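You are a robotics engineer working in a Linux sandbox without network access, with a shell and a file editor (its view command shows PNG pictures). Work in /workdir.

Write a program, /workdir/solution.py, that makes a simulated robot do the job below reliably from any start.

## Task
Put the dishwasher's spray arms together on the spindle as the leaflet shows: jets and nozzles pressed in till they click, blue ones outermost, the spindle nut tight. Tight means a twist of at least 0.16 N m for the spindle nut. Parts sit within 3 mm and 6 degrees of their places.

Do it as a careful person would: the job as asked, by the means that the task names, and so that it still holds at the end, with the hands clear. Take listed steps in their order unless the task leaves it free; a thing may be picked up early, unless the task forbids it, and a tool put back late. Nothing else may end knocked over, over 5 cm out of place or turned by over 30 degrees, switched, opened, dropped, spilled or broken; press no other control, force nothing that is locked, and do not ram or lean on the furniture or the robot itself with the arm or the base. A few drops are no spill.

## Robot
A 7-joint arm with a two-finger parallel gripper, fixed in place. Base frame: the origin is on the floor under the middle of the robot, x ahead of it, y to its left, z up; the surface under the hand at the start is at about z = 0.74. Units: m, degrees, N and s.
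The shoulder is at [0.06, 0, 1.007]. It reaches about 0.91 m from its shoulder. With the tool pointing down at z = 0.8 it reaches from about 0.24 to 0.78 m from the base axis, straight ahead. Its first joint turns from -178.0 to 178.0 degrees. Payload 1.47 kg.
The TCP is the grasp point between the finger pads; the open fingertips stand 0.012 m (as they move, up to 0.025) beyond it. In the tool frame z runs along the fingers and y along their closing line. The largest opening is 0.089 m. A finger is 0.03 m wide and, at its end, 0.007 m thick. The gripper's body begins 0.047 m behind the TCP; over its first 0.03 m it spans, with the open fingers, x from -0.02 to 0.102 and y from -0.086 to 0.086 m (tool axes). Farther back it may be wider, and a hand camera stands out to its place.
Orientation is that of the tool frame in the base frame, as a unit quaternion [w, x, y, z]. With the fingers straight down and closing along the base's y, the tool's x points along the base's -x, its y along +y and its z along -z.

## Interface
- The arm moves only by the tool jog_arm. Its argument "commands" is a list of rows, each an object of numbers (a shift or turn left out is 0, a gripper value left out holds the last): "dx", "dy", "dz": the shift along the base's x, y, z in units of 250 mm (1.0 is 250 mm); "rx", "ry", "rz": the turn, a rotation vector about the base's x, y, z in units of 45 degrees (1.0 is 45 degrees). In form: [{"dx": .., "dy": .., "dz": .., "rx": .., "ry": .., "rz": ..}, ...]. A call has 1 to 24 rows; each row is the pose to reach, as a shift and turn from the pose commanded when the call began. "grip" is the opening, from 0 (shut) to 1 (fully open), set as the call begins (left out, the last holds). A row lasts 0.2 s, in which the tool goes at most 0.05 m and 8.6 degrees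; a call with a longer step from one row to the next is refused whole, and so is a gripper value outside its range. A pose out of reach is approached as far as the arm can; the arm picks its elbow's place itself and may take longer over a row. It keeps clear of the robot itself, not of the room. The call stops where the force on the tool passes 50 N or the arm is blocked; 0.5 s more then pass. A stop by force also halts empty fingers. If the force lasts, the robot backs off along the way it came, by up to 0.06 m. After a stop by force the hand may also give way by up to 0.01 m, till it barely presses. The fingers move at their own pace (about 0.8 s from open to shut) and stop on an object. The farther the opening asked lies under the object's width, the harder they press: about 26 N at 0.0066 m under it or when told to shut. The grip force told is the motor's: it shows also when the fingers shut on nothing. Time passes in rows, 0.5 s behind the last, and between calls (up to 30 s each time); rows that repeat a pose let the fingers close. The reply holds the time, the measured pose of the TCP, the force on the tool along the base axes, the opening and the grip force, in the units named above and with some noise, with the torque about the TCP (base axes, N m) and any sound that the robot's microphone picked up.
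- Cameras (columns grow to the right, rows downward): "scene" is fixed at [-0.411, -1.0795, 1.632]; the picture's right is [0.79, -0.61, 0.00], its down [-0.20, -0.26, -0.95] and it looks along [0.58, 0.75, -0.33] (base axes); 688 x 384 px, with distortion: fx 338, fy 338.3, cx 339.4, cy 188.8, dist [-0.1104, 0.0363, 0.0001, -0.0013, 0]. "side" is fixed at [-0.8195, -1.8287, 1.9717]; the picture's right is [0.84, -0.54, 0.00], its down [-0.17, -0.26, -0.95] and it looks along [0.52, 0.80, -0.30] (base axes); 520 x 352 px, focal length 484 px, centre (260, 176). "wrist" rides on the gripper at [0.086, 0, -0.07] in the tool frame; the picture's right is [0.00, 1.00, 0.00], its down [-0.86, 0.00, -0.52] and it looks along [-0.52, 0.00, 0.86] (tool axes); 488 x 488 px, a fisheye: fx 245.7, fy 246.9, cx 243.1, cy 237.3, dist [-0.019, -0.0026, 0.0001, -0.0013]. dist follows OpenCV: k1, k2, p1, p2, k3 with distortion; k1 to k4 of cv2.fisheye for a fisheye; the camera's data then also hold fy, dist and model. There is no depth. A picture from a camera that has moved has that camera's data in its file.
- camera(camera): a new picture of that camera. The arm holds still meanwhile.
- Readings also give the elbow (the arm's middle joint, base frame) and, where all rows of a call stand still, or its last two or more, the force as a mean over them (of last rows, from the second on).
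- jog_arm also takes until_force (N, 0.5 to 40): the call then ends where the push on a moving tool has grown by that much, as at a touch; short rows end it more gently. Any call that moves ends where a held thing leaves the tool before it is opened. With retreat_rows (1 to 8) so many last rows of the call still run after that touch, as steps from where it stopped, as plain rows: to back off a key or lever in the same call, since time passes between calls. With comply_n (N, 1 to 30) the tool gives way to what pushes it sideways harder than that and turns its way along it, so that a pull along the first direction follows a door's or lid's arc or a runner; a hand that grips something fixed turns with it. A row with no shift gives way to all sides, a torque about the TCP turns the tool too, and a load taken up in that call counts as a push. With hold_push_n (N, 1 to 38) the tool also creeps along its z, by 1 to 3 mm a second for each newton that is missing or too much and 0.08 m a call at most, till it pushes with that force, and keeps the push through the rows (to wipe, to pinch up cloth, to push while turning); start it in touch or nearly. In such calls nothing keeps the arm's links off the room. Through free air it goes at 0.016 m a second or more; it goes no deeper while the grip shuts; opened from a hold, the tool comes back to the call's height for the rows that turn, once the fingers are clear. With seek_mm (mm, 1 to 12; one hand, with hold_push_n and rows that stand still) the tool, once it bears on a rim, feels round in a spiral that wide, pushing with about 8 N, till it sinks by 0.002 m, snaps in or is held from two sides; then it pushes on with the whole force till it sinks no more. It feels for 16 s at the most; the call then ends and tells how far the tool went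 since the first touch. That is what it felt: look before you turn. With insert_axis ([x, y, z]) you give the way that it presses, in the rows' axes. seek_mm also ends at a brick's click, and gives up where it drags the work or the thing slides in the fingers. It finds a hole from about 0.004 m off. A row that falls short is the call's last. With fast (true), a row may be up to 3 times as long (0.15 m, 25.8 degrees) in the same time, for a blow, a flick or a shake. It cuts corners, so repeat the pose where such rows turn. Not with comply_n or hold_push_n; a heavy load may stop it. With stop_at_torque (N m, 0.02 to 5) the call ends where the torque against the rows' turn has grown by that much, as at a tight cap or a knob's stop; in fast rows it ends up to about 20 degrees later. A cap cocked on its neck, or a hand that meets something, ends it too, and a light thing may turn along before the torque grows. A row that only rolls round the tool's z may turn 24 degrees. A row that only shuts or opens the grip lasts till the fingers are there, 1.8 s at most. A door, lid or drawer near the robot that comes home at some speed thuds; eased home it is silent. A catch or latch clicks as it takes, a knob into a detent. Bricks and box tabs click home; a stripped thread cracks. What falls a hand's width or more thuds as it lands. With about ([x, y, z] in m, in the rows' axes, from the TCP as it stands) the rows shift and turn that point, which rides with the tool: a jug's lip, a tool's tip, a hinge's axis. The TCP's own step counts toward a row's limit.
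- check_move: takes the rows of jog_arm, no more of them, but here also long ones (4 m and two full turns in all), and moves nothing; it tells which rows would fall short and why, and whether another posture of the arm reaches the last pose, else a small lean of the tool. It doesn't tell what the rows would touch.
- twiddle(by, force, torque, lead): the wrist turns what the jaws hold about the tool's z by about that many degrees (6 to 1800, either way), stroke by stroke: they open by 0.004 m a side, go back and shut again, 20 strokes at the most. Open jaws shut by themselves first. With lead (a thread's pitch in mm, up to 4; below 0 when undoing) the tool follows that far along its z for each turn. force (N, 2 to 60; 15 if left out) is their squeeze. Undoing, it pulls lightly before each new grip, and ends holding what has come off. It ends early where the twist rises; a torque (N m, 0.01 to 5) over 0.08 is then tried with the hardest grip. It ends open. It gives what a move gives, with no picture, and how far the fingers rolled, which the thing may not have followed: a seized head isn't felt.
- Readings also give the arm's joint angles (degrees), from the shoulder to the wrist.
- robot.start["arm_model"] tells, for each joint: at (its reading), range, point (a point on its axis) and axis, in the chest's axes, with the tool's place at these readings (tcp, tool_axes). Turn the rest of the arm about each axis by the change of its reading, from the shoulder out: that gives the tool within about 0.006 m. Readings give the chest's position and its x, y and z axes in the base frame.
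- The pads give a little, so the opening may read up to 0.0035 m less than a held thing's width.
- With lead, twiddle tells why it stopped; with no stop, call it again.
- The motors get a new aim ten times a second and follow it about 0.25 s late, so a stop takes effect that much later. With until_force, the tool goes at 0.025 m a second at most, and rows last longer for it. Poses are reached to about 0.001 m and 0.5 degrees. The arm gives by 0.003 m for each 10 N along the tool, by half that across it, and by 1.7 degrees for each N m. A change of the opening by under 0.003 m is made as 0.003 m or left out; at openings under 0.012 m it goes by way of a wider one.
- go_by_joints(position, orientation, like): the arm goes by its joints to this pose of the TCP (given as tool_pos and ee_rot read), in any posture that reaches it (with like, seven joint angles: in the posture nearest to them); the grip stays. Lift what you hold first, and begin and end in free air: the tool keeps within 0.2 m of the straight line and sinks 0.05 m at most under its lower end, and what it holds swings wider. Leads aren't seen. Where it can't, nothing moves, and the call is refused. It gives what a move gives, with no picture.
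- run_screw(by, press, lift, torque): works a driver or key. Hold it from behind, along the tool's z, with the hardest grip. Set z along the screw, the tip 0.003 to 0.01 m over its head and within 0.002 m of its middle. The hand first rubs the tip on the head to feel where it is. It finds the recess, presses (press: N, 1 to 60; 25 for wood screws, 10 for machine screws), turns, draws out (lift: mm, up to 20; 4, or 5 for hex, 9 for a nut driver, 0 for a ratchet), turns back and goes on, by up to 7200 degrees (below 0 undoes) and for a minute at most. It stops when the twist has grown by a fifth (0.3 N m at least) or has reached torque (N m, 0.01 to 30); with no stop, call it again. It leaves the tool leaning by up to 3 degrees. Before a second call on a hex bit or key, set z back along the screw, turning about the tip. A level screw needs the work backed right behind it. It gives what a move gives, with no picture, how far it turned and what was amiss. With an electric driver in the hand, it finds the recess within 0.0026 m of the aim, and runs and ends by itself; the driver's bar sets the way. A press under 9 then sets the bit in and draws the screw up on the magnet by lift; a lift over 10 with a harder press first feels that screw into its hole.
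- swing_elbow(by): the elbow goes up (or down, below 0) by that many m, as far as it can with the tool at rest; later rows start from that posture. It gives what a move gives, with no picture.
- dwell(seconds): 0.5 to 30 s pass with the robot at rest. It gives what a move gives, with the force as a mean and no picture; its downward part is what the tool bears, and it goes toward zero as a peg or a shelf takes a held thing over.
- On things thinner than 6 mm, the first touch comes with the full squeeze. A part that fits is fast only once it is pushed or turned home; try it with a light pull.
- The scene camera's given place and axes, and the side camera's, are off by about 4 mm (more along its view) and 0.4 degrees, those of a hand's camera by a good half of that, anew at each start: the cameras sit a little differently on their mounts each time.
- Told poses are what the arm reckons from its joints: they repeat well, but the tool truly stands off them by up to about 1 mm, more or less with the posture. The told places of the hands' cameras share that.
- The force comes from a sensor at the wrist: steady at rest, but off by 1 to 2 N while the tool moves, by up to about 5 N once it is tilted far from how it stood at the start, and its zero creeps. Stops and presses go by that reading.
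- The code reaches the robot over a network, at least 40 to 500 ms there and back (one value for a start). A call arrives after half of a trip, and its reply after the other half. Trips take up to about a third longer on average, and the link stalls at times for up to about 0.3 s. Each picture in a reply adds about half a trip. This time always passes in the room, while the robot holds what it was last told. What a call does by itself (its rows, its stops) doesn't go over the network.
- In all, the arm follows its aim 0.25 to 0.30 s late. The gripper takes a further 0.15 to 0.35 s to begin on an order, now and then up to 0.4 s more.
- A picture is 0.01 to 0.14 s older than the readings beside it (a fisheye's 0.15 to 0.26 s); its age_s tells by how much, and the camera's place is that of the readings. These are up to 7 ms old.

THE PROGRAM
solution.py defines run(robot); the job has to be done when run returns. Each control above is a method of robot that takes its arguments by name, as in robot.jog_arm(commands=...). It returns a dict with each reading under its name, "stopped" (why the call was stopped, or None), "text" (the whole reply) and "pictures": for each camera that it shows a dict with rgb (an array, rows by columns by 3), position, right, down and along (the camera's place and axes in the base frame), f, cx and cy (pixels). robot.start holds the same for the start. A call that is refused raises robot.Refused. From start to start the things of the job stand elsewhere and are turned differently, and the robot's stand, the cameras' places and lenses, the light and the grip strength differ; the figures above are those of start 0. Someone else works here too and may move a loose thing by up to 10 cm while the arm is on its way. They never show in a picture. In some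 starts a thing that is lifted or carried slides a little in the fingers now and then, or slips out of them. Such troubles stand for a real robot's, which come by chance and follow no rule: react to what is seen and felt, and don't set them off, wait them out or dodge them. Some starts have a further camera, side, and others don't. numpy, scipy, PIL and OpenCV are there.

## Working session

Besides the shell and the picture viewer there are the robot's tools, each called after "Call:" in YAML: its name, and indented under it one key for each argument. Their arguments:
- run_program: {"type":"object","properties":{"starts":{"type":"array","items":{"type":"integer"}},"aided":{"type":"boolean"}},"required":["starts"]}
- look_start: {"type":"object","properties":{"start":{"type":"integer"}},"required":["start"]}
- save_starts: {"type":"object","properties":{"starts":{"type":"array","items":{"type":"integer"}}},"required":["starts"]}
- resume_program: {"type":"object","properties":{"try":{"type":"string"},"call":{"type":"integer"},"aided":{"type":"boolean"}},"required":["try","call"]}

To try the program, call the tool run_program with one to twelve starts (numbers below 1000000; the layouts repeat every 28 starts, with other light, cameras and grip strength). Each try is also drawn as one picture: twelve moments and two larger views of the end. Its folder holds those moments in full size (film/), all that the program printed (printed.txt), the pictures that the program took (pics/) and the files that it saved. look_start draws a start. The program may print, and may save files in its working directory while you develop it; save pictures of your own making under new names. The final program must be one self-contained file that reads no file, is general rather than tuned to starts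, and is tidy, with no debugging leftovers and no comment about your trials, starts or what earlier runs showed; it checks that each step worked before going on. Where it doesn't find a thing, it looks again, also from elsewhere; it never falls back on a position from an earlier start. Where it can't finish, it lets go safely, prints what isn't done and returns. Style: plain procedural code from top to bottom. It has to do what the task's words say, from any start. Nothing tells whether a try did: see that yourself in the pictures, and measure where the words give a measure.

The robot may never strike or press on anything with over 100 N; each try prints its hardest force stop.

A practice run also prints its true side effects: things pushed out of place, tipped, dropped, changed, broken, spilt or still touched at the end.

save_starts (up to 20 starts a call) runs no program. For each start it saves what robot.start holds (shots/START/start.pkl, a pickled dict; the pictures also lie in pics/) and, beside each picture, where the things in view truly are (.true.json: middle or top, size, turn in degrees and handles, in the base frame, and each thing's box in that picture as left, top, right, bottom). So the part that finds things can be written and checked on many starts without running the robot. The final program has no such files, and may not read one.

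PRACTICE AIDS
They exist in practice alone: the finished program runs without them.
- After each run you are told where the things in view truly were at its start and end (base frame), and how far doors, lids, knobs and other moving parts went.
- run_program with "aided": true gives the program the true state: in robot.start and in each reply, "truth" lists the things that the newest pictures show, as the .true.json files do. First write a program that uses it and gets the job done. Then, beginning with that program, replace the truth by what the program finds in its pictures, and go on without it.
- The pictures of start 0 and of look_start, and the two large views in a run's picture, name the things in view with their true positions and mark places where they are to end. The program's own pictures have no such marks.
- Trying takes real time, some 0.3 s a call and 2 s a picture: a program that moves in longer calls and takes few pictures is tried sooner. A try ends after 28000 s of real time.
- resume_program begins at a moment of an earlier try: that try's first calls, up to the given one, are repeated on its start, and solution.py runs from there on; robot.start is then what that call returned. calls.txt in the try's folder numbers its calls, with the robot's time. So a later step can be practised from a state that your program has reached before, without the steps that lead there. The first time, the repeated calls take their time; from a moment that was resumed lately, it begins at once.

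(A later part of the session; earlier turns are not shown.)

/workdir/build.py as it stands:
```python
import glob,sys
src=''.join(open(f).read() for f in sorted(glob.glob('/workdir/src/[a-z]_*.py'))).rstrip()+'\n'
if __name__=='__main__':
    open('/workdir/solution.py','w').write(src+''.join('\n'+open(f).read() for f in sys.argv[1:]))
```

```bash
cd /workdir && cat src/h_plan.py src/i_survey.py
```

```text
# ---------------------------------------------------------------- choosing grasps

HOVER = 0.06
STRAIN = 9.0


def is_upright(part):
    return part['R'][2, 2] > 0.7


def is_lying(part):
    return abs(part['R'][2, 2]) < 0.7


def hull_of_part(part):
    return np.vstack([hull_of(solid) for solid in solids_of(part)])


def floor_under(part):
    """The height of the top that a part rests on."""
    lowest = part['p'][2] if is_upright(part) else hull_of_part(part)[:, 2].min()
    return lowest if lowest > TABLE + 0.005 else TABLE


def holds(part, skew):
    """Where the pads can meet a part: that point, the width there and the tool's heading."""
    kind, p, R = part['kind'], part['p'], part['R']
    if kind in ARMS:
        return [(p + R @ [x * MM, 0, ARMS[kind]['deck'] * 0.7 * MM], girth(kind), heading(R[:, 0]) + turn)
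                for x in (0, 12, -12, 26, -26) for turn in (0, 180)]
    bottom, top = PROFILES[kind][0][1] * MM, PROFILES[kind][-1][1] * MM
    if not is_lying(part):
        return [(p + R[:, 2] * top * (0.7 if is_upright(part) else 0.35), girth(kind), yaw) for yaw in range(0, 360, 15)]
    yaw, middle = heading(R[:, 2]), middle_of(part)
    if skew:
        spans = [(turn, (hull_of_part(part) - middle) @ rot(2, turn)[:, 1]) for turn in range(0, 360, 15)]
        return [(middle + rot(2, turn)[:, 1] * (span.max() + span.min()) / 2, round(np.ptp(span), 3), turn) for turn, span in spans]
    return ([(p + R[:, 2] * (0.0066 if kind in PLUGS else top / 2), girth(kind), yaw + turn) for turn in (0, 180)]
            + [(middle, top - bottom, yaw + turn) for turn in (90, 270)])


def fingertips(width):
    return corners((-0.0155, -width / 2 - 0.007, tip_of(width)), (0.0155, width / 2 + 0.007, tip_of(width)))


def grasps(part, among, skew):
    """Grasps that keep the fingers off everything else, each with its cost; the arm's reach is not yet weighed."""
    found, floor = [], floor_under(part)
    rolls = (0, 6, -6, 12, -12) if (part['kind'] in ARMS or is_lying(part)) and not skew else (0,)
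    for spot, width, yaw in holds(part, skew):
        for pitch, roll, inset in itertools.product((-10, -5, 0, 12, 25, 38, 50), rolls, (5, 10, 15, 25)):
            R = tool(yaw, pitch, roll)
            p = spot - R @ [(inset - 15) * MM, 0, tip_of(width)]
            lowest = (p + fingertips(width + 0.004) @ R.T)[:, 2].min()
            depth = (lowest - floor - 0.001) / -R[2, 2]
            if depth > 0.0025:
                cost = (roll / 6) ** 2 + max(0.0055 - depth, 0) / 0.001 + (pitch / 60) ** 2 + abs(inset - 15) / 20
                if part['kind'] in ARMS:
                    cost += (norm((spot - part['p'])[:2]) / 0.02) ** 2
                found.append(dict(p=p + R[:, 2] * min(depth, 0.022), R=R, width=width, cost=cost, skew=skew))
    others, kept = [s for s in among if s is not WORLD['fixed']['table']], []
    for width in {g['width'] for g in found}:
        group = [g for g in found if g['width'] == width]
        p, R = np.array([g['p'] for g in group]), np.array([g['R'] for g in group])
        off_table = hand_gap(p, R, hand_balls(width)[-14:], [WORLD['fixed']['table']]) > 0.004
        for play in (0.014, 0.007):
            gap = np.min([hand_gap(p + z * Z, R, hand_balls(width + play), others) for z in (0, 0.01, 0.025, 0.04, HOVER)], 0)
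            kept += [dict(g, open=width + play, cost=g['cost'] + (play < 0.01) + (max(0.006 - room, 0) / 0.003) ** 2)
                     for g, room, fine in zip(group, gap, off_table) if fine and room > (0.003 if play > 0.01 else 0.0008)]
    return sorted(kept, key=lambda g: g['cost'])


def strain_at(p, R, among, rise, near=None, limit=STRAIN):
    """The posture for hovering over a pose, and the strain of coming down from there."""
    q, high = best_posture(p + rise * Z, R, among, near)
    if high > limit:
        return None, np.inf
    low, strain = best_posture(p, R, among, q, 1 / 10)
    return (q, max(high, strain)) if strain <= limit and norm(low - q) < 60 else (None, np.inf)


def swing(a, b):
    """The least turn that takes direction a to b."""
    return turned(unit(np.cross(a, b)) * angle_between(a, b))


def gripped(part, p, R):
    """A part's pose in the frame of a tool that shuts on it at p, R: the pads centre it and turn it square."""
    held = dict(part, p=(part['p'] - p) @ R, R=R.T @ part['R'], down=-Z @ R)
    middle, side, axis = middle_of(held), held['R'][:, 1], held['R'][:, 2]
    if part['kind'] in ARMS:
        turn = swing(side, Y * np.sign(side[1]))
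    else:
        turn = swing(axis, axis * [1, 0, 1] if abs(axis[1]) < 0.8 else Y * np.sign(axis[1]))
    return dict(held, p=middle * [1, 0, 1] + turn @ (held['p'] - middle), R=turn @ held['R'])


def hand_for(held, p, R):
    """The tool's pose that brings a held part to p, R."""
    turn = R @ held['R'].T
    return p - turn @ held['p'], turn


def can_seat(held):
    """Whether a grasp leaves the part's seating face free and lets the camera look down on it."""
    axis, tips = held['R'][:, 2], fingertips(girth(held['kind']))
    if held['kind'] == 'nut':
        return axis[2] < -0.998 and abs(held['p'][0]) < 0.002
    level = abs(axis[1]) < 0.25 and axis[0] > -0.1 and axis[2] < 0.1
    return level and ((tips * [1, 0, 1] - held['p']) @ axis).min() > 0.0004


def deliveries(held, seat, among, least=0.0015, limit=STRAIN):
    """The turns about a seat's axis in which the hand can bring a held part down on it, each with its cost and posture."""
    balls, found = hand_balls(girth(held['kind']) + 0.008), []
    balls[:, 3] -= 0.003 * (balls[:, 3] < 0.004)
    outward = heading(seat['R'].T @ seat['p']) - heading(held['R'].T @ (X + Z))
    for spin in (0, 180) if held['kind'] in ARMS else outward + np.arange(-90, 91, 15):
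        R = seat['R'] @ rot(2, spin)
        p, turn = hand_for(held, seat['p'], R)
        gap = hand_gap(p + np.linspace(0, seat['rise'], 8)[:, None] * Z, turn, balls, among).min()
        pressed = hand_gap(*hand_for(held, seat['p'] - seat['sag'] * Z, seat['tilt'] @ R), balls, seat['beside'])
        if min(gap, pressed) > least:
            q, strain = strain_at(p, turn, among, seat['rise'], limit=limit)
            if q is not None:
                found.append((strain + (max(0.012 - pressed, 0) / 0.006) ** 2 + (max(0.004 - gap, 0) / 0.003) ** 2, R, q))
    return found


def plan(part, among, weigh=lambda held: 0, skew=False):
    """The cheapest grasp, with the cost of what follows it given by weigh; None if there is none."""
    best, tried, body = None, 0, part_balls(part)
    if hand_gap(np.arange(0.03, 0.15, 0.01)[:, None] * Z, EYE3, body, among).min() < -0.003:
        return None
    for grasp in grasps(part, among, skew):
        if tried > 60 or (best and grasp['cost'] > best['total'] - 2):
            break
        if any(norm(grasp['p'] - p) < 0.008 and norm(turn_of(grasp['R'] @ R.T)) < 20 for p, R in WORLD['failed']):
            continue
        after = weigh(gripped(part, grasp['p'], grasp['R']))
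        if np.isfinite(after) and not (best and grasp['cost'] + after > best['total']):
            q, strain = strain_at(grasp['p'], grasp['R'], among, HOVER, joints())
            tried += bool(best)
            if q is not None and not (best and grasp['cost'] + after + strain >= best['total']):
                best = dict(grasp, q=q, total=grasp['cost'] + after + strain)
    return best


def plan_direct(part, seat, among):
    """A grasp in which the part can go straight to its seat."""
    strains = {}

    def weigh(held):
        if not can_seat(held):
            return np.inf
        key = tuple(np.round(np.r_[held['p'] * 300, held['R'][:, 2] * 20]))
        if key not in strains:
            strains[key] = min((way[0] for way in deliveries(held, seat, among)), default=np.inf)
        return strains[key]

    return plan(part, among, weigh)



# ---------------------------------------------------------------- looking around

def camera_over(x, y, z, pitch, yaw=0.0):
    R = tool(yaw, pitch)
    return np.array([x, y, z]) - R @ CAMERA_AT, R


def close_views(views, p, most=4):
    ranked = sorted(views, key=lambda view: -worth(view, p))
    return ranked[:1] + [view for view in ranked[1:most] if worth(view, p) > 0.1]


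def locate(kind, views, low, high, yaws, avoid, model=None):
    """Finds a big thing by its outline and measures it."""
    score, p, R = search(kind, views, low, high, yaws, avoid)
    note('locate', kind, score)
    if score < 0.45:
        raise Trouble(f'the {model or kind} is not to be seen')
    freedoms = shifts(3 * MM, X, Y) + shifts(0.3 * MM, Z) + turns(2, Z) * (len(yaws) > 1)
    p, R, _ = fit(model or kind, p, R, close_views(views, p), freedoms)
    return dict(kind=model or kind, p=p, R=R)


def map_fixtures(views):
    fixed = WORLD['fixed']
    rack = locate('rack', views, (0.45, -0.4), (0.85, 0.6), range(-8, 9, 2), ())
    fixed['rack'] = block(rack['p'] + 0.008 * Z, (0.125, 0.045, 0.008), rack['R'])
    spindle = locate('foot', views, (0.45, rack['p'][1] - 0.5), (0.85, rack['p'][1]), [0], [fixed['rack']], 'spindle')
    fixed.update({f'spindle {i}': solid for i, solid in enumerate(solids_of(spindle))})
    WORLD['spindle'] = p = np.r_[spindle['p'][:2], TABLE]
    WORLD['area'] = np.array([0.28, p[1] - 0.47]), np.array([0.98, p[1] + 0.47])


def map_arms(views, kinds):
    for kind in kinds:
        avoid = [solid for name, solid in WORLD['fixed'].items() if name != 'table']
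        avoid += [solid for part in WORLD['parts'] if part['kind'] in ARMS for solid in solids_of(part)]
        WORLD['parts'].append(locate(kind, views, *WORLD['area'], np.arange(0, 180, 1.5), avoid))


def map_surroundings(views):
    """Enters the leaflet, which leans back behind the spindle, and the work places to either side."""
    x, y, _ = WORLD['spindle']
    avoid = [solid for solid in solids() if solid is not WORLD['fixed']['table']]
    _, p, R = search('leaflet', views, (x + 0.1, y - 0.3), (1.0, y + 0.2), range(-10, 11), avoid)
    lean = rot(1, 30)
    WORLD['fixed']['leaflet'] = block(p + R @ lean @ [0.045, 0, 0.15], (0.05, 0.22, 0.16), R @ lean)
    for side, name in ((1, 'left'), (-1, 'right')):
        WORLD['fixed'][f'things {name}'] = block((x + 0.05, y + side * 0.77, TABLE), (0.19, 0.3, 0.05))
        WORLD['fixed'][f'leaflet {name}'] = block((x + 0.14, y + side * 0.79, TABLE) + lean @ [0.05, 0, 0.15], (0.05, 0.3, 0.16), lean)


def scan(again):
    """Pictures of the whole work place from two rows of places above it; from other places when it is looked at again."""
    x, y, _ = WORLD['spindle']
    rows = (((0.03, 1.03, 15), (-0.17, 1.03, 18)), ((0.08, 1.0, 15), (-0.22, 0.99, 25)))[again % 2]
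    asides = ((-0.3, -0.08, 0.14, 0.34), (-0.36, -0.19, 0.03, 0.22, 0.4))[again % 2]
    grip(WIDEST)
    views = []
    for (ahead, z, pitch), order in zip(rows, (1, -1)):
        for aside in asides[::order]:
            across = np.clip(y + aside, -0.42, 0.45)
            p, R = camera_over(min(x + ahead, np.sqrt(0.85 ** 2 - across ** 2)), across, z, pitch)
            (line if views else travel)(p, R)
            views.append(look())
    return views


def first_look():
    """Calibrates the camera from high above the table, and finds the spindle and the rack."""
    WORLD['fixed']['unseen'] = block((0.75, 0, TABLE), (0.5, 1.5, 0.15))
    grip(WIDEST)
    pictures = []
    for x, y in ((0.6, -0.15), (0.6, 0.2), (0.62, 0.4), (0.68, 0), (0.6, -0.35)):
        (line if pictures else travel)(*camera_over(x, y, 1.12, 15))
        pictures.append((WORLD['robot'].camera(camera='wrist')['pictures']['wrist'], pose()[0], WORLD['now']['width']))
        if len(pictures) > 1:
            try:
                calibrate([make_view(*picture) for picture in pictures], WORLD['now']['width'])
                map_fixtures([make_view(*picture) for picture in pictures])
            except Trouble:
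                continue
            del WORLD['fixed']['unseen']
            return
    raise Trouble('the spindle is not to be seen')


def survey(views):
    """Finds all the parts that are not yet in place."""
    WORLD['parts'] = mounted = [part for part in WORLD['parts'] if part.get('mounted')]
    if not mounted:
        map_fixtures(views)
    map_arms(views, [kind for kind in ARMS if not mounted_part(kind)])
    if 'leaflet' not in WORLD['fixed']:
        map_surroundings(views)
    WORLD['parts'] += [part for part in small_parts(views, *WORLD['area']) if part['merit'] > 1.1]


def measure_arm(arm, views):
    """Measures how a mounted arm has turned and tilted on the spindle."""
    seat, facing, seen = seat_on_spindle(arm['kind'])['p'], heading(arm['R'][:, 0]), []
    WIRES['mounted arm'] = arm_edges(arm['kind'], arm['filled'])
    above = [solid for part in WORLD['parts'] if part.get('mounted') and STACK[part['kind']] > STACK[arm['kind']] for solid in solids_of(part)]
    for view in close_views(views, seat, 2):
        seen.append(dict(view, clear=view['clear'].copy()))
        for solid in above:
            blot(seen[-1]['clear'], view, hull_of(solid, 0.001))
    for turns_tried in (range(-4, 5, 2), range(-90, 90, 2)):
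        tries = []
        for R in rot(2, facing + np.array(turns_tried)):
            freedoms = shifts(0.7 * MM, X, Y) + shifts(0.3 * MM, Z) + turns(3, Z) + turns(1, R[:, 1]) + turns(0.5, R[:, 0])
            tries.append(fit('mounted arm', seat, R, seen, freedoms, (5, 3, 2, 1.5, 1.5)))
        p, R, support = max(tries, key=lambda t: t[2])
        note('arm', arm['kind'], support, (p - seat) / MM, heading(R[:, 0]), R[2, :2] * 57.3)
        if support > 0.55:
            break
    if support < 0.4:
        raise Trouble(f"the {arm['kind']} is not to be seen on the spindle")
    arm.update(p=p, R=R)


def mounted_arms():
    return [arm for arm in map(mounted_part, ARMS) if arm]


def look_at_arms():
    """Measures the mounted arms from above; turning one drags the other along."""
    x, y, _ = WORLD['spindle']
    grip(WIDEST)
    travel(*camera_over(x - 0.03, y, 1.06, 15))
    views = [look()]
    for arm in mounted_arms()[::-1]:
        measure_arm(arm, views)
    return views


def mounted_part(kind):
    return next((part for part in WORLD['parts'] if part['kind'] == kind and part.get('mounted')), None)


def forget(part):
    WORLD['parts'] = [other for other in WORLD['parts'] if other is not part]


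def refresh(view, centre, reach):
    """Brings the small loose parts around a place up to date with a new picture."""
    fresh = [part for part in small_parts([view], centre - reach - 0.02, centre + reach + 0.02) if part['merit'] > 1.1]
    for part in list(WORLD['parts']):
        if part['kind'] in ARMS or part.get('mounted'):
            continue
        spot = middle_of(part)
        same = next((new for new in fresh if new['kind'] == part['kind'] and norm(middle_of(new) - spot) < 0.012), None)
        flat, counts = top_view(view, TINT_OF[part['kind']], level_grid(spot - 0.012, spot + 0.012, MM, spot[2]))
        if same:
            fresh = [new for new in fresh if new is not same]
            if same['merit'] > part['merit'] - 0.15 or norm(spot - centre) < 0.012:
                part.update(same)
        elif norm((spot - centre)[:2]) < reach and counts.mean() > 0.6 and (flat * counts).mean() < 0.15:
            forget(part)
    WORLD['parts'] += [new for new in fresh if new['merit'] > 1.35 and clearance(middle_of(new)[None], 0, solids()) > 0]
```

```bash
cd /workdir && sed -n 1,270p src/j_job.py
```

```text
# ---------------------------------------------------------------- taking and laying down

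STACK = {'ring': 35, 'wide arm': 45, 'spacer': 69, 'narrow arm': 93, 'nut': 119}
HEADINGS = {'wide arm': 90, 'narrow arm': 60}


def loose_parts(kind=None):
    return [part for part in WORLD['parts'] if not part.get('mounted') and kind in (None, part['kind'])]


def level_frame(part):
    """A frame on the part's middle that only turns about the vertical, as far as the part's shape shows that turn."""
    axis = part['R'][:, 0] if part['kind'] in ARMS else part['R'][:, 2] if is_lying(part) else X
    return np.r_[middle_of(part)[:2], 0], rot(2, heading(axis))


def follow(grasp, before, part):
    """The grasp, shifted and turned as the part has been found to be."""
    (a, A), (b, B) = level_frame(before), level_frame(part)
    return dict(grasp, p=b + B @ A.T @ (grasp['p'] - a), R=B @ A.T @ grasp['R'])


def look_again(part, view):
    """Brings a part and the small ones around it up to date; one that has gone calls for a new survey."""
    if part['kind'] in ARMS:
        freedoms = resting_freedoms(part['kind'], part['R'])
        part['p'], part['R'], support = fit(part['kind'], part['p'], part['R'], [view], freedoms, (6, 4, 3, 2, 1.5))
        note('arm again', support)
        if support < 0.5:
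            forget(part)
    refresh(view, middle_of(part), 0.06)
    if not any(part is other for other in WORLD['parts']):
        raise Trouble(f"the {part['kind']} is no longer where it was")


def take(part, grasp):
    """Picks a part up. If it does not lie as was thought, that is noted and the answer is False."""
    note('TAKE', part['kind'], middle_of(part) / MM, 'axis', part['R'][:, 2], 'tool', grasp['R'][:, 2], 'total', grasp['total'], grasp['skew'])
    if abs(WORLD['now']['width'] - grasp['open']) > 0.002:
        grip(grasp['open'])
    travel(grasp['p'] + HOVER * Z, grasp['R'], grasp['q'])
    before, above = dict(part), look()
    look_again(part, above)
    if norm(middle_of(part) - middle_of(before)) > 0.005 or angle_between(part['R'][:, 2], before['R'][:, 2]) > 15:
        note('changed', middle_of(part) / MM, part['R'][:, 2])
        return False
    grasp, others = follow(grasp, before, part), [s for s in solids([part]) if s is not WORLD['fixed']['table']]
    if hand_gap(grasp['p'] + np.linspace(0, HOVER, 7)[:, None] * Z, grasp['R'], hand_balls(grasp['open']), others).min() < -0.0003:
        note('no room')
        return False
    line(grasp['p'] + 0.035 * Z, grasp['R'])
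    touched = line(grasp['p'], grasp['R'], step=0.005, until_force=5)
    if pose()[0][2] > grasp['p'][2] + 0.003:
        WORLD['failed'].append((grasp['p'], grasp['R']))
        raise Trouble(f"the hand met something on its way down to the {part['kind']}")
    before, beside = dict(part), look()
    beside['clear'] = beside['open']
    freedoms = resting_freedoms(part['kind'], part['R']) + shifts(MM, Z)
    support = fit(part['kind'], part['p'], part['R'], [beside], freedoms)[2]
    p, R, _ = fit(part['kind'], part['p'], part['R'], [above, beside], freedoms)
    note('beside', support, (p - part['p']) / MM, angle_between(part['R'][:, 2], R[:, 2]))
    if support > 0.45 and norm((p - part['p'])[:2]) < 0.003:
        part.update(p=p, R=R)
        grasp = follow(grasp, before, part)
        if not touched and norm(grasp['p'] - WORLD['aim'][0]) > 0.7 * MM:
            line(grasp['p'], grasp['R'])
        if (0.012 if grasp['skew'] else grasp['width'] - 0.004) < grip(0) < grasp['width'] + 0.003:
            forget(part)
            WORLD['held'] = dict(gripped(part, *pose()), width=WORLD['now']['width'])
            line(WORLD['aim'][0] + 0.03 * Z)
            return True
        grip(grasp['open'])
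    WORLD['failed'].append((grasp['p'], grasp['R']))
    line(pose()[0] + HOVER * Z)
    look_again(part, look())
    return False


def held_pose():
    p, R = pose()
    return p + R @ WORLD['held']['p'], R @ WORLD['held']['R']


def let_go(play=0.008):
    WORLD['held'] = None
    grip(WORLD['now']['width'] + play)


def seat_on_spindle(kind):
    return dict(p=WORLD['spindle'] + STACK[kind] * MM * Z, R=rot(2, HEADINGS.get(kind, 0)), rise=(142 - STACK[kind]) * MM,
                sag=0, tilt=EYE3, beside=[])


def seat_in_arm(arm, hole):
    """A hole in a mounted arm. Under a push there the arm tips on its hub, so that the hole sags and tilts outward."""
    sizes, outward = ARMS[arm['kind']], arm['R'][:, 0] * np.sign(hole[0])
    return dict(p=arm['p'] + arm['R'] @ hole, R=arm['R'], rise=0.025, outward=outward,
                sag=sizes['tips'] * (abs(hole[0]) - sizes['hub'] * MM), tilt=swing(Z, Z + sizes['tips'] * outward),
                beside=[WORLD['fixed']['table']] + [solid for other in mounted_arms() if other is not arm for solid in solids_of(other)])


def arms_to_come(kind):
    """The solids of the arms, with their jets, that go on the spindle before a part of this kind has its turn."""
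    earlier = list(COUNTS)[:list(COUNTS).index(kind)]
    return [solid for arm in ARMS if arm in earlier and not mounted_part(arm)
            for solid in solids_of(dict(seat_on_spindle(arm), kind=arm, filled=holes_of(arm)))]


def ways_to_lay(held):
    """Poses of the tool that lay a held part on free table in front of the spindle, the nearest first."""
    kind, axis, down = held['kind'], held['R'][:, 2], held['down']
    if kind in PLUGS and abs(axis @ down) > 0.5:
        down = unit(Z - axis * axis[2] + 1e-3 * X)
    elif kind not in PLUGS and abs(axis[2]) > 0.5:
        down = axis * np.sign(axis[2])
    if down[2] < 0.6:
        down = 0.6 * Z + 0.8 * unit(down * [1, 1, 0])
    (x, y, _), (here, facing) = WORLD['spindle'], pose()
    spots = level_grid((0.38, y - 0.36), (x - 0.06, y + 0.37), 0.02, TABLE).reshape(-1, 3)
    others, body, ways = [s for s in solids() if s is not WORLD['fixed']['table']], part_balls(held), []
    for yaw in range(0, 360, 30):
        R = tool(yaw) @ swing(down, Z)
        lowest = (np.vstack([hull_of_part(held), fingertips(held['width'])]) @ R.T)[:, 2].min()
        places = spots - R @ middle_of(held) * [1, 1, 0] - lowest * Z
        room = hand_gap(places, R, body, others)
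        cost = (norm(places - here) / 0.2 + norm(turn_of(R @ facing.T)) / 120 + (0.05 - room) / 0.015
                + np.maximum(np.abs(norm(spots[:, :2]) - 0.52) - 0.08, 0) / 0.04 + np.maximum(spots[:, 0] - x + 0.14, 0) / 0.04)
        ways += [(c, p, R) for c, p, gap in zip(cost, places, room) if gap > 0.012]
    return sorted(ways, key=lambda way: way[0])


def lay_down():
    """Lays the held part where the hand can get at it later on."""
    held, among = WORLD['held'], solids()
    later, balls = among + arms_to_come(held['kind']), np.vstack([hand_balls(held['width'] + 0.014), part_balls(held)])
    above = [solid for solid in later if solid is not WORLD['fixed']['table']]
    for _, p, R in ways_to_lay(held)[:400]:
        if hand_gap(p + np.linspace(0, 0.1, 6)[:, None] * Z, R, balls, above).min() < 0.008:
            continue
        q, strain = strain_at(p, R, among, 0.035, joints())
        laid = dict(held, p=p + R @ held['p'], R=R @ held['R'])
        if strain < 4 and plan(laid, later):
            break
    else:
        raise Trouble(f"there is no free place for the {held['kind']}")
    travel(p + 0.035 * Z, R, q)
    view = look()
    measure_held(view)
    refresh(view, middle_of(laid), 0.05)
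    if hand_gap(p, R, balls, [s for part in loose_parts() for s in solids_of(part)]) < 0.002:
        raise Trouble('something has been put in the way')
    line(p - 0.002 * Z, R, step=0.004, until_force=5)
    p, R = held_pose()
    if hull_of_part(dict(held, p=p, R=R))[:, 2].min() > TABLE + 0.006:
        raise Trouble('something has been put in the way')
    let_go(0.012)
    WORLD['parts'].append(dict(kind=held['kind'], p=p, R=R, merit=0))
    line(pose()[0] + 0.04 * Z)


def turn_arm(arm, headings):
    """Takes a mounted arm by one end and turns it on the spindle, to the first of these headings that the hand can manage."""
    axle, width, end = np.r_[arm['p'][:2], 0], girth(arm['kind']), (ARMS[arm['kind']]['reach'] - 20) * MM
    among, ways = solids([arm]), []
    for to in headings:
        by = wrapped(2 * (to - heading(arm['R'][:, 0]))) / 2
        sweep = rot(2, np.linspace(0, by, int(abs(by) / 8) + 2))
        for x, yaw, pitch in itertools.product((0.08, -0.08, 0.11, -0.11, end, -end), (0, 180), (0, 25, -10)):
            R = tool(heading(arm['R'][:, 0]) + yaw, pitch)
            p = arm['p'] + arm['R'] @ [x, 0, 0.008] - R[:, 2] * tip_of(width)
            path, facings = axle + sweep @ (p - axle), sweep @ R
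            if min(hand_gap(path + z * Z, facings, hand_balls(width + 0.016), among).min() for z in (0, 0.02, 0.04)) > 0.003:
                q, strain = strain_at(p, R, among, 0.04, joints())
                final, last = best_posture(path[-1], facings[-1], among, q, 1 / 10)
                if q is not None and last < STRAIN and norm(final - q) < 30 + 1.5 * abs(by):
                    ways.append((max(strain, last) + abs(pitch) / 20 - 10 * abs(x), path, facings, q))
        if ways:
            break
    else:
        raise Trouble(f"the hand cannot turn the {arm['kind']}")
    _, path, facings, q = min(ways, key=lambda way: way[0])
    grip(width + 0.016)
    travel(path[0] + 0.04 * Z, facings[0], q)
    if line(path[0], step=0.005, until_force=5) or abs(grip(0) - width) > 0.003:
        raise Trouble(f"the {arm['kind']} could not be taken")
    for p, R in zip(path[1:], facings[1:]):
        line(p, R)
    arm['R'] = sweep[-1] @ arm['R']
    grip(width + 0.016)
    line(path[-1] + 0.04 * Z)
    look_at_arms()


def any_grasp(part, among):
    return plan(part, among) or (is_lying(part) and plan(part, among, skew=True))


def move_aside(part):
    """Lays a part elsewhere; if the hand cannot get at it, what is in the way is moved or turned first."""
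    grasp = any_grasp(part, solids([part]))
    if not grasp:
        arms = mounted_arms()
        if arms and any_grasp(part, solids([part, *arms])):
            bearing = heading(middle_of(part) - WORLD['spindle'])
            look_at_arms()
            for arm in arms:
                if abs(wrapped(2 * (heading(arm['R'][:, 0]) - bearing))) < 100:
                    turn_arm(arm, bearing + np.array([90, 60, -60, 45, -45]))
            grasp = any_grasp(part, solids([part]))
    if not grasp:
        gaps = [(clearance(middle_of(part)[None], 0, solids_of(other)), other) for other in loose_parts() if other is not part]
        near = [other for gap, other in sorted(gaps, key=lambda pair: pair[0]) if gap < 0.05]
        for other in sorted(near, key=lambda other: not any_grasp(part, solids([part, other]))):
            grasp = any_grasp(other, solids([other]))
            if grasp:
                part = other
                break
        else:
            raise Trouble(f"the hand cannot get at the {part['kind']}")
    if take(part, grasp):
        lay_down()


def square_arms():
    """Turns the mounted arms to the headings that the leaflet shows."""
    for arm in mounted_arms():
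        if abs(wrapped(2 * (heading(arm['R'][:, 0]) - HEADINGS[arm['kind']]))) > 2 * 3:
            turn_arm(arm, [HEADINGS[arm['kind']]])


def clear_the_way():
    """Lays aside the parts that the arms would put out of reach once they are on the spindle."""
    for _ in range(20):
        for part in loose_parts():
            if part['kind'] != 'wide arm' and not part.get('handy'):
                grasp = plan(part, solids([part]) + arms_to_come(part['kind']))
                part['handy'] = bool(grasp) and (grasp['total'] < 3 or grasp['total'] < plan(part, solids([part]))['total'] + 1.5)
                if not part['handy']:
                    move_aside(part)
                    break
        else:
            return


def fetch(kind, seat):
    """Takes a part of this kind in a grasp that suits its seat; one that lies badly is first laid elsewhere."""
    for _ in range(6):
        parts = sorted(loose_parts(kind), key=lambda part: abs(norm(part['p'][:2]) - 0.52))
        if not parts:
            raise Trouble(f'no {kind} is to be seen')
        for part in parts:
            grasp = plan_direct(part, seat, solids([part]))
            if grasp:
                break
        if not grasp:
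            move_aside(parts[0])
            square_arms()
        elif take(part, grasp):
            return
    raise Trouble(f'no {kind} could be taken')


# ---------------------------------------------------------------- putting parts in place

def measure_held(view):
    """Measures how the held part sits in the fingers. What slides, slides down: across the picture and away from the camera."""
    held, tries = WORLD['held'], []
    seen = dict(view, eye=WORLD['eye'], axes=WORLD['axes'], clear=view['open'])
    ray = unit(middle_of(held) - WORLD['eye'])
    across = np.cross(ray, Y)
```

```bash
cd /workdir && sed -n 270,510p src/j_job.py; cat dev.py exp.py short.py
```

```text
    across = np.cross(ray, Y)
    for slide in (0, 3, -3, 6, -6, 9, -9):
        loose = 3 if slide else 1
        freedoms = shifts(loose * MM, across) + shifts((1.5 if slide else 0.2) * MM, ray) + shifts(0.4 * MM, Y) + turns(loose, Y) + turns(1, X, Z)
        p, R, support = fit(held['kind'], held['p'] + slide * MM * across, held['R'], [seen], freedoms)
        tries.append((support - 0.12 * (loose > 1), p, R))
    support, p, R = max(tries, key=lambda t: t[0])
    note('held', held['kind'], np.array([t[0] for t in tries]), (p - held['p']) / MM, turn_of(R @ held['R'].T), 'at', p / MM, R[:, 2] * 100)
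    if support > 0.3:
        held['p'], held['R'] = p, R
    note(check_held())


def carry(seat):
    """Brings the held part over its seat, and takes a picture there."""
    held = WORLD['held']
    ways = deliveries(held, seat, solids(), -0.0005, 1.5 * STRAIN)
    if not ways:
        raise Trouble(f"the {held['kind']} cannot be brought to its place in this grasp")
    _, R, q = min(ways, key=lambda way: way[0] + norm(way[2] - joints()) / 150)
    travel(*hand_for(held, seat['p'] + seat['rise'] * Z, R), q)
    view = look()
    measure_held(view)
    return view


def aimed(p, axis=Z):
    """The tool's pose that puts the held part at p with its axis along the given one, by the least turn."""
    R = WORLD['aim'][1] @ WORLD['held']['R']
    return hand_for(WORLD['held'], p, swing(R[:, 2], axis) @ R)


def height_over(p):
    return held_pose()[0][2] - p[2]


def thread_on(kind):
    """Lowers a ring, an arm or a sleeve down the spindle to its seat."""
    seat = seat_on_spindle(kind)
    fetch(kind, seat)
    carry(seat)
    line(*aimed(seat['p'] + (seat['rise'] - 0.008) * Z))
    for _ in range(3):
        line(np.r_[WORLD['aim'][0][:2], pose()[0][2] - height_over(seat['p']) - 0.003], step=0.005, until_force=7)
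        note('seated', (held_pose()[0] - seat['p']) / MM)
        if height_over(seat['p']) < 0.003:
            turn = wrapped(2 * (heading(held_pose()[1][:, 0]) - heading(seat['R'][:, 0]))) / 2
            WORLD['parts'].append(dict(kind=kind, p=seat['p'], R=rot(2, turn) @ seat['R'], mounted=True, filled=[]))
            let_go(0.012)
            line(pose()[0] + 0.03 * Z)
            return
        command('jog_arm', commands=[row()] * 2, hold_push_n=6, seek_mm=4, insert_axis=[0, 0, -1])
    raise Trouble(f'the {kind} sticks on the spindle')


def heard(sound):
    return any(text.startswith('heard') and sound in text for text in WORLD['now']['text'].split('\n'))


def push_home(kind, arm, hole):
    """Presses a jet or a nozzle that stands in its hole with the shut fingertips, till it clicks."""
    seat, among, ways = seat_in_arm(arm, hole), solids([arm]), []
    axis = seat['tilt'] @ Z
    above = (PROFILES[kind][-1][1] * MM + tip_of(0)) * axis
    for yaw in range(0, 360, 30):
        p, R = seat['p'] + above - seat['sag'] * Z, seat['tilt'] @ tool(yaw)
        q, strain = strain_at(p, R, among, seat['sag'] + 0.035, joints())
        ways.append((strain + 2 * abs(R[:, 0] @ seat['outward']) + max(0.01 - hand_gap(p, R, hand_balls(0), among), 0) / MM, R, q))
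    _, R, q = min(ways, key=lambda way: way[0])
    grip(0)
    travel(seat['p'] + above + 0.035 * Z, R, q)
    measure_arm(arm, [look()])
    start = seat_in_arm(arm, hole)['p'] + above + 0.013 * Z
    line(start, R)
    for force in (22, 30, 37):
        line(WORLD['aim'][0] - 0.045 * Z, step=0.002, until_force=force)
        clicked = heard('snap')
        if clicked:
            break
    line(pose()[0] + (seat['sag'] + 0.008) * Z, step=0.004)
    line(start + 0.025 * Z)
    views = [look()]
    measure_arm(arm, views)
    if not clicked and standing_proud(kind, arm, hole, views) > 0.002:
        raise Trouble(f'the {kind} does not click')
    arm['filled'].append(hole)


def standing_proud(kind, arm, hole, views):
    """How far a jet or a nozzle stands proud of its hole; without end if there is none."""
    seat, profile = seat_in_arm(arm, hole)['p'], PROFILES[kind]
    PROFILES['head'], RIMS['head'] = [(r, h) for r, h in profile[3:]], RIMS[kind]
    freedoms = shifts(0.5 * MM, X, Y) + shifts(1.5 * MM, Z) + turns(1.5, X, Y)
    p, _, support = max((fit('head', seat + h * MM * Z, EYE3, close_views(views, seat, 2), freedoms) for h in (0, 2.5, 5, 7.5)), key=lambda t: t[2])
    note('proud', kind, support, (p - seat) / MM)
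    return p[2] - seat[2] if support > 0.5 else np.inf


def press_in(kind, arm, hole):
    """Sets a jet or a nozzle into its hole and presses till it clicks."""
    fetch(kind, seat_in_arm(arm, hole))
    view = carry(seat_in_arm(arm, hole))
    for farther in (0, 0, 1.5, -1.5, 3, -3):
        measure_arm(arm, [view])
        seat = seat_in_arm(arm, hole)
        spot = seat['p'] + 0.7 * MM * seat['outward'] + farther * MM * unit((held_pose()[0] - view['eye']) * [1, 1, 0])
        line(*aimed(spot + 0.016 * Z, seat['tilt'] @ Z))
        line(WORLD['aim'][0] - (0.024 + seat['sag']) * Z, step=0.003, until_force=8)
        note('high', height_over(spot - seat['sag'] * Z) / MM)
        if heard('snap') or height_over(spot - seat['sag'] * Z) < 0.0078:
            break
        line(pose()[0] + (seat['sag'] + 0.015) * Z)
        view = look()
        measure_held(view)
    else:
        raise Trouble(f'the {kind} does not find its hole')
    if not heard('snap'):
        line(WORLD['aim'][0] - 0.04 * Z, step=0.002, until_force=21)
    clicked, flip = heard('snap'), round((heading(arm['R'][:, 0]) - HEADINGS[arm['kind']]) / 180)
    if abs(heading(arm['R'][:, 0]) - HEADINGS[arm['kind']] - 180 * flip) < 3:
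        arm.update(p=seat_on_spindle(arm['kind'])['p'], R=rot(2, HEADINGS[arm['kind']] + 180 * flip))
    if clicked:
        arm['filled'].append(hole)
    p, R = aimed(seat_in_arm(arm, hole)['p'])
    line(p, R, step=0.005)
    if not clicked:
        if not line(p - 0.007 * seat['outward'], step=0.002, until_force=4):
            raise Trouble(f'the {kind} is not in its hole')
        line(p, R)
    let_go()
    line(WORLD['aim'][0] + 0.03 * Z)
    if not clicked:
        push_home(kind, arm, hole)


def nut_height(guess):
    """How high the nut stands on the spindle, by a picture taken between the open fingers."""
    view = look()
    freedoms = shifts(0.5 * MM, X, Y) + shifts(2 * MM, Z) + turns(1, X, Y)
    p, _, support = max((fit('nut', WORLD['spindle'] + (guess + h * MM) * Z, EYE3, [view], freedoms) for h in (0, 3, -3, 6, -6)), key=lambda t: t[2])
    note('nut height', support, (p - WORLD['spindle']) / MM)
    return p[2] - TABLE if support > 0.35 else np.inf


def screw_on():
    """Sets the nut on the spindle's thread and turns it till it is tight."""
    seat = seat_on_spindle('nut')
    fetch('nut', seat)
    carry(seat)
    line(*aimed(seat['p'] + 0.011 * Z))
    for _ in range(3):
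        line(WORLD['aim'][0] - (height_over(seat['p']) + 0.005) * Z, step=0.002, until_force=4)
        note('nut', (held_pose()[0] - seat['p']) / MM)
        if height_over(seat['p']) < 0.0035:
            break
        command('jog_arm', commands=[row()] * 2, hold_push_n=5, seek_mm=3, insert_axis=[0, 0, -1])
    else:
        raise Trouble('the nut does not go onto the spindle')
    WORLD['held'] = None
    for _ in range(4):
        stopped = command('twiddle', by=1260, lead=1.25, torque=0.28)['stopped']
        height = nut_height(pose()[0][2] - TABLE - tip_of(girth('nut')) - 0.002)
        show('nut')
        if stopped and 'twist' in stopped:
            break
    WORLD['parts'].append(dict(kind='nut', p=WORLD['spindle'] + 0.112 * Z, R=EYE3, mounted=True))
    line(pose()[0] + 0.04 * Z)


# ---------------------------------------------------------------- the job

def steps():
    """The leaflet's steps, each as the part's kind and, for a jet or a nozzle, its arm and hole."""
    wide, narrow = holes_of('wide arm'), holes_of('narrow arm')
    return ([('ring', None, None), ('wide arm', None, None)]
            + [('grey jet', 'wide arm', hole) for hole in wide[:4]] + [('blue jet', 'wide arm', hole) for hole in wide[4:]]
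            + [('spacer', None, None), ('narrow arm', None, None)]
            + [('nozzle', 'narrow arm', hole) for hole in narrow] + [('nut', None, None)])


def do_step(kind, arm, hole):
    if kind == 'wide arm':
        clear_the_way()
    if kind in ('spacer', 'nut'):
        views = look_at_arms()
        for other in mounted_arms():
            for filled in holes_of(other['kind']):
                standing_proud('nozzle' if other['kind'] == 'narrow arm' else 'grey jet', other, filled, views)
        square_arms()
    if kind == 'nut':
        screw_on()
    elif arm:
        press_in(kind, mounted_part(arm), hole)
    else:
        thread_on(kind)


def recover(again):
    """Frees the hand after a step has gone wrong, and looks at everything anew."""
    command('dwell', seconds=1)
    if WORLD['held'] and WORLD['now']['width'] < WORLD['held']['width'] - 0.004:
        WORLD['held'] = None
    if not WORLD['held'] and WORLD['now']['grip_force'] > 5:
        grip(WORLD['now']['width'] + 0.012)
    if pose()[0][2] < TABLE + 0.17:
        line(pose()[0] + 0.03 * Z, step=0.01)
    if WORLD['held']:
        lay_down()
    views = scan(again)
    for arm in mounted_arms()[::-1]:
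        measure_arm(arm, views)
    survey(views)
    note(overview())


def run(robot):
    WORLD.update(robot=robot, now=robot.start, eye=CAMERA_AT, axes=CAMERA_AXES, parts=[], held=None, failed=[],
                 fixed={'table': block((0.65, 0, TABLE - 0.1), (0.42, 1.5, 0.1))})
    WORLD['aim'] = pose()
    first_look()
    survey(scan(0))
    note(overview())
    for step in steps():
        for attempt in range(5):
            try:
                if attempt:
                    recover(attempt - 1)
                note('STEP', step)
                do_step(*step)
                break
            except Trouble as trouble:
                print(f'{step[0]}: {trouble}')
        else:
            return
    look_at_arms()
import pickle, builtins, time
np.set_printoptions(precision=2,suppress=True,linewidth=200)
_log=open('log.txt','w'); _n=[0,0]
def note(*a):
    _log.write('    '+' '.join('%.2f'%x if isinstance(x,float) else str(x) for x in a)+'\n'); _log.flush()
def print(*a,**k):
    builtins.print(*a,**k); note('PRINT',*a)
_STD=('time_s','tool_pos','ee_rot','wrist_f','moment','width','grip_f','joint','elbow','chest','stopped','mean force')
_NAMES={'ring':'bearing ring','spacer':'spacer sleeve','nut':'spindle nut','grey jet':'grey wash jet','blue jet':'blue drive jet','nozzle':'brass rinse nozzle','wide arm':'wide wash arm','narrow arm':'narrow rinse arm'}
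class Spy:
    def __init__(s,robot): s.r=robot; s.Refused=robot.Refused; s.start=robot.start; s.truth=robot.start.get('truth',[])
    def __getattr__(s,name):
        def f(**kw):
            import sys
            fr=sys._getframe(1); who=[]; aim=fr.f_locals.get('aim')
            while fr and len(who)<3:
                if fr.f_code.co_name not in('command','<listcomp>','do_step'): who.append(fr.f_code.co_name)
                fr=fr.f_back
            try: r=getattr(s.r,name)(**kw)
            except s.Refused as e: note('REFUSED',name,e,kw.get('like'),joints()); raise
            _n[0]+=1
            if name=='camera':
                s.truth=r.get('truth',[]); W={k:v for k,v in WORLD.items() if k!='robot'}
                pickle.dump(dict(r,pose=WORLD['now'],world=W),open(f'p{_n[0]}.pkl','wb')); _log.write(f'{_n[0]} PIC {"<".join(who)} cpu {time.process_time():.0f}\n')
            else:
                extra=[l[:400] for l in r['text'].split('\n') if l and not l.startswith(_STD)]
                opt={k:v for k,v in kw.items() if k not in('commands','position','orientation','like','grip')}
                err='' if aim is None else np.round((r['tool_pos']-aim[0])/MM,1)
                _log.write(f"{_n[0]} {r['time_s']:.0f}s {'<'.join(who)} {opt or ''} {np.round(np.array(r['tool_pos'])/MM,1)} e{err} F{r['wrist_force']} w{r['width']*1e3:.1f} {(r['stopped'] or '').replace('the force on the tool changed by as much as was asked','touch')[:200]} {extra or ''}"+(f" q{np.round(r['joint angles'])}" if name=='go_by_joints' else '')+'\n')
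            _log.flush(); return r
        return f
def show(*names):
    for t in WORLD['robot'].truth:
        if any(n in t['name'] for n in names) and t['centre'][2]>0.77 and 'leaf' not in t['name']: note('T',t['name'],t['centre'],t['yaw'],t['tilt'],t['foot_top_z'])
def check_held():
    h=WORLD['held']; p,R=held_pose(); c=middle_of(dict(h,p=p,R=R))+(R[:,2]*ARMS[h['kind']]['top']/2*MM if h['kind'] in ARMS else 0)
    T=[t for t in WORLD['robot'].truth if t['name']==_NAMES[h['kind']]]
    if not T: return 'no truth'
    t=min(T,key=lambda t:norm(c-t['centre'])); return f"true-est (tool) {np.round((t['centre']-c)@pose()[1]/MM,1)} tilt true {t['tilt']} est {angle_between(R[:,2],Z):.1f}"
def overview():
    return '\n    '.join(f"{p['kind']} {np.round((middle_of(p)-WORLD['spindle'])/MM)} Rz {p['R'][2,2]:.2f} m {p.get('merit',0):.2f}" for p in loose_parts())
_run=run
def run(robot):
    import os
    note('cwd',os.getcwd()); _run(Spy(robot))
def resume(robot,run,n):
    WORLD.update(pickle.load(open(f'/workdir/runs/{run}/p{n}.pkl','rb'))['world']); WORLD.update(robot=Spy(robot),now=robot.start); WORLD['aim']=pose()
def trials(hole,count,rng,out):
    arm=mounted_part('narrow arm'); kind='nozzle'
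    fetch(kind, seat_in_arm(arm, hole)); view=carry(seat_in_arm(arm, hole))
    for i in range(count):
        measure_arm(arm,[view]); seat=seat_in_arm(arm,hole); o=seat['outward']; t=np.cross(Z,o)
        dr,dt=rng.uniform(-1.5,1.5,2); share=rng.choice([0,0.5,1]); fb=rng.choice(['radial','circle','seek','comply'])
        spot=seat['p']+(dr*o+dt*t)*MM; axis=unit(Z+share*0.085*o)
        rec=dict(hole=hole[0],dr=dr,dt=dt,share=share,fb=fb,seat=seat['p'],o=o,sag=seat['sag'],held=dict(WORLD['held']),A=_n[0])
        line(*aimed(spot+0.017*Z,axis)); line(*aimed(spot+0.012*Z,axis))
        look(); rec.update(B=_n[0],pB=held_pose())
        line(WORLD['aim'][0] - (0.020 + seat['sag']) * Z, step=0.003, until_force=8)
        snap=heard('snap'); look(); h=height_over(spot - seat['sag'] * Z) / MM; rec.update(C=_n[0],pC=held_pose(),h=h)
        if h>7 and not snap:
            aim=WORLD['aim']
            if fb=='radial':
                rows=[row(x*MM*o-min(0.5+k*0.3,3)*MM*Z) for k,x in enumerate((1,2,2.5,1.5,0,-1,-2,-2.5,-1.5,0,0))]
                command('jog_arm',commands=rows)
            elif fb=='circle':
                rows=[row(min(1+k*0.25,2.5)*MM*rot(2,45*k)@o-min(0.5+k*0.2,3)*MM*Z) for k in range(17)]+[row(-0.003*Z)]*2
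                command('jog_arm',commands=rows)
            elif fb=='seek':
                command('jog_arm', commands=[row()] * 2, hold_push_n=8, seek_mm=3, insert_axis=[0, 0, -1])
            else:
                command('jog_arm', commands=[row(-0.001*k*Z) for k in (1,2,3,4,4,4,4)], comply_n=1)
            snap=heard('snap'); look(); rec.update(D=_n[0],pD=held_pose(),hD=height_over(spot - seat['sag'] * Z) / MM,text=WORLD['now']['text'],F=WORLD['now']['wrist_force'])
        note('TRIAL',hole[0],dr,dt,share,h,fb if 'D' in rec else '',rec.get('hD',''),snap)
        out.append(rec); pickle.dump(out,open('trials.pkl','wb'))
        if snap: break
        if i>=count-4 and rec.get('hD',h)<6:
            line(WORLD['aim'][0] - 0.04 * Z, step=0.002, until_force=21); snap=heard('snap'); break
        line(pose()[0] + (seat['sag'] + 0.016+(10-rec.get('hD',h))*MM) * Z)
        view=look(); measure_held(view)
    else:
        line(pose()[0]+0.02*Z); lay_down(); return
    line(*aimed(seat['p']),step=0.005); let_go(); line(WORLD['aim'][0]+0.03*Z); arm['filled'].append(hole)
def steps(): return [('ring',None,None),('wide arm',None,None),('spacer',None,None),('narrow arm',None,None)]
_run0=_run
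def _run(robot):
    import os
    _run0(robot); rng=np.random.default_rng(int(os.getcwd().split('start')[1])); out=[]
    for hole in holes_of('narrow arm')[2:]:
        try: look_at_arms(); square_arms(); trials(hole,20,rng,out)
        except Trouble as t:
            print(t); recover(0)

_steps=steps
def steps():
    s=_steps()
    return [s[0],s[1],s[8],s[9],s[10],s[13],s[14]]
def clear_the_way(): pass
```

View /workdir/start0/pics/000_wrist.png

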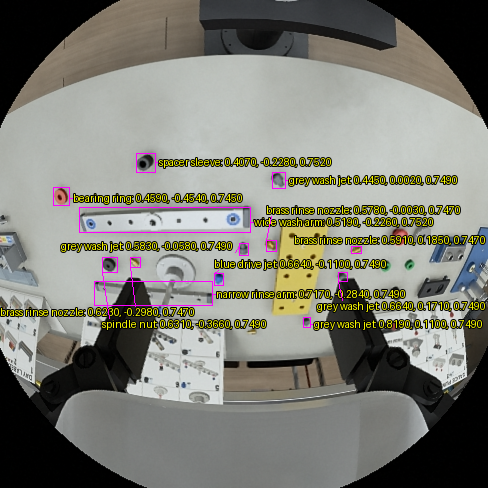

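```bash
cd /workdir && cat tmp/f.sh tmp/lg.sh tmp/lib.py tmp/m2.py; ls runs | tail -30; grep -n "PRINT" runs/024_start*/log.txt | cut -c1-220
```

```text
sed 's/stopped in row \([0-9]*\): touch.*\(heard.*\)/touch \1 \2/; s/stopped in row \([0-9]*\): touch.*/touch \1/; s/line<press_in<run//; s/until_force/uf/' | cut -c1-${1:-150}
#!/bin/bash
# usage: lg.sh RUN from to [width]
awk -v a=$2 -v b=$3 '/^[0-9]+ /{n=$1+0} n>=a&&n<=b' /workdir/runs/$1/log.txt | sed 's/stopped in row \([0-9]*\): touch.*/touch \1/; s/until_force/uf/' | cut -c1-${4:-170}
import sys,pickle,glob,time; sys.path.insert(0,'/workdir')
import build
exec(build.src)
np.set_printoptions(precision=2,suppress=True,linewidth=200)
def note(*a): print('   ',*['%.2f'%x if isinstance(x,float) else x for x in a])
def pic(run,n):
    run=sorted(glob.glob(f'/workdir/runs/{run}*'),key=len)[0]
    d=pickle.load(open(f'{run}/p{n}.pkl','rb')); WORLD.clear(); WORLD.update(d['world']); WORLD['truth']=d.get('truth')
    return make_view(d['pictures']['wrist'],pose()[0],WORLD['now']['width'])
import sys,glob,pickle,cv2,numpy as np
run=sorted(glob.glob(f'/workdir/runs/{sys.argv[1]}*'),key=len)[0]; x,y,s=map(int,sys.argv[2].split(',')); out=int(sys.argv[3]); cols=int(sys.argv[4]); ims=[]
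for n in sys.argv[5:]:
    im=pickle.load(open(f'{run}/p{n}.pkl','rb'))['pictures']['wrist']['rgb']
    im=cv2.resize(np.ascontiguousarray(im[y:y+s,x:x+s,::-1]),(out,out),interpolation=cv2.INTER_CUBIC); cv2.putText(im,n,(5,18),0,0.6,(0,0,255),2); ims.append(im)
while len(ims)%cols: ims.append(ims[0]*0)
cv2.imwrite('/workdir/tmp/a.png',np.vstack([np.hstack(ims[r:r+cols]) for r in range(0,len(ims),cols)]))
021_start2
021_start5
021_start6
021_start7
021_start9
022_start0
023_start0
023_start1
023_start10
023_start11
023_start2
023_start3
023_start4
023_start5
023_start6
023_start7
023_start8
023_start9
024_start0
024_start10
024_start11
024_start12
024_start14
024_start16
024_start2
024_start4
024_start5
024_start6
024_start7
024_start9
runs/024_start0/log.txt:78:    PRINT wide arm: the narrow arm is no longer where it was
runs/024_start0/log.txt:503:    PRINT stopped in row 22: the arm was blocked (hand on something outside); the commanded pose is now the measured one
runs/024_start10/log.txt:159:    PRINT wide arm: the wide arm sticks on the spindle
runs/024_start10/log.txt:169:    PRINT wide arm: something has been put in the way
runs/024_start10/log.txt:178:    PRINT wide arm: something has been put in the way
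runs/024_start10/log.txt:187:    PRINT wide arm: something has been put in the way
runs/024_start10/log.txt:196:    PRINT wide arm: something has been put in the way
runs/024_start14/log.txt:79:    PRINT wide arm: the grey jet is no longer where it was
runs/024_start14/log.txt:671:    PRINT stopped in row 8: the arm was blocked (forearm on something outside); the commanded pose is now the measured one
runs/024_start16/log.txt:570:    PRINT the narrow arm could not be taken
runs/024_start2/log.txt:189:    PRINT spacer: the spacer is no longer where it was
runs/024_start2/log.txt:786:    PRINT stopped in row 10: the arm was blocked (forearm on something outside); the commanded pose is now the measured one
runs/024_start4/log.txt:158:    PRINT spacer: the held thing left the tool; the commanded pose is now the measured one
runs/024_start4/log.txt:234:    PRINT narrow arm: the narrow arm is no longer where it was
runs/024_start4/log.txt:752:    PRINT stopped in row 10: the arm was blocked (hand on something outside); the commanded pose is now the measured one
runs/024_start5/log.txt:162:    PRINT wide arm: stopped in row 5: the held thing left the tool; the commanded pose is now the measured one
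runs/024_start5/log.txt:247:    PRINT spacer: the held thing left the tool; the commanded pose is now the measured one
runs/024_start6/log.txt:151:    PRINT wide arm: stopped in row 3: the held thing left the tool; the commanded pose is now the measured one
runs/024_start6/log.txt:254:    PRINT narrow arm: the narrow arm is no longer where it was
```

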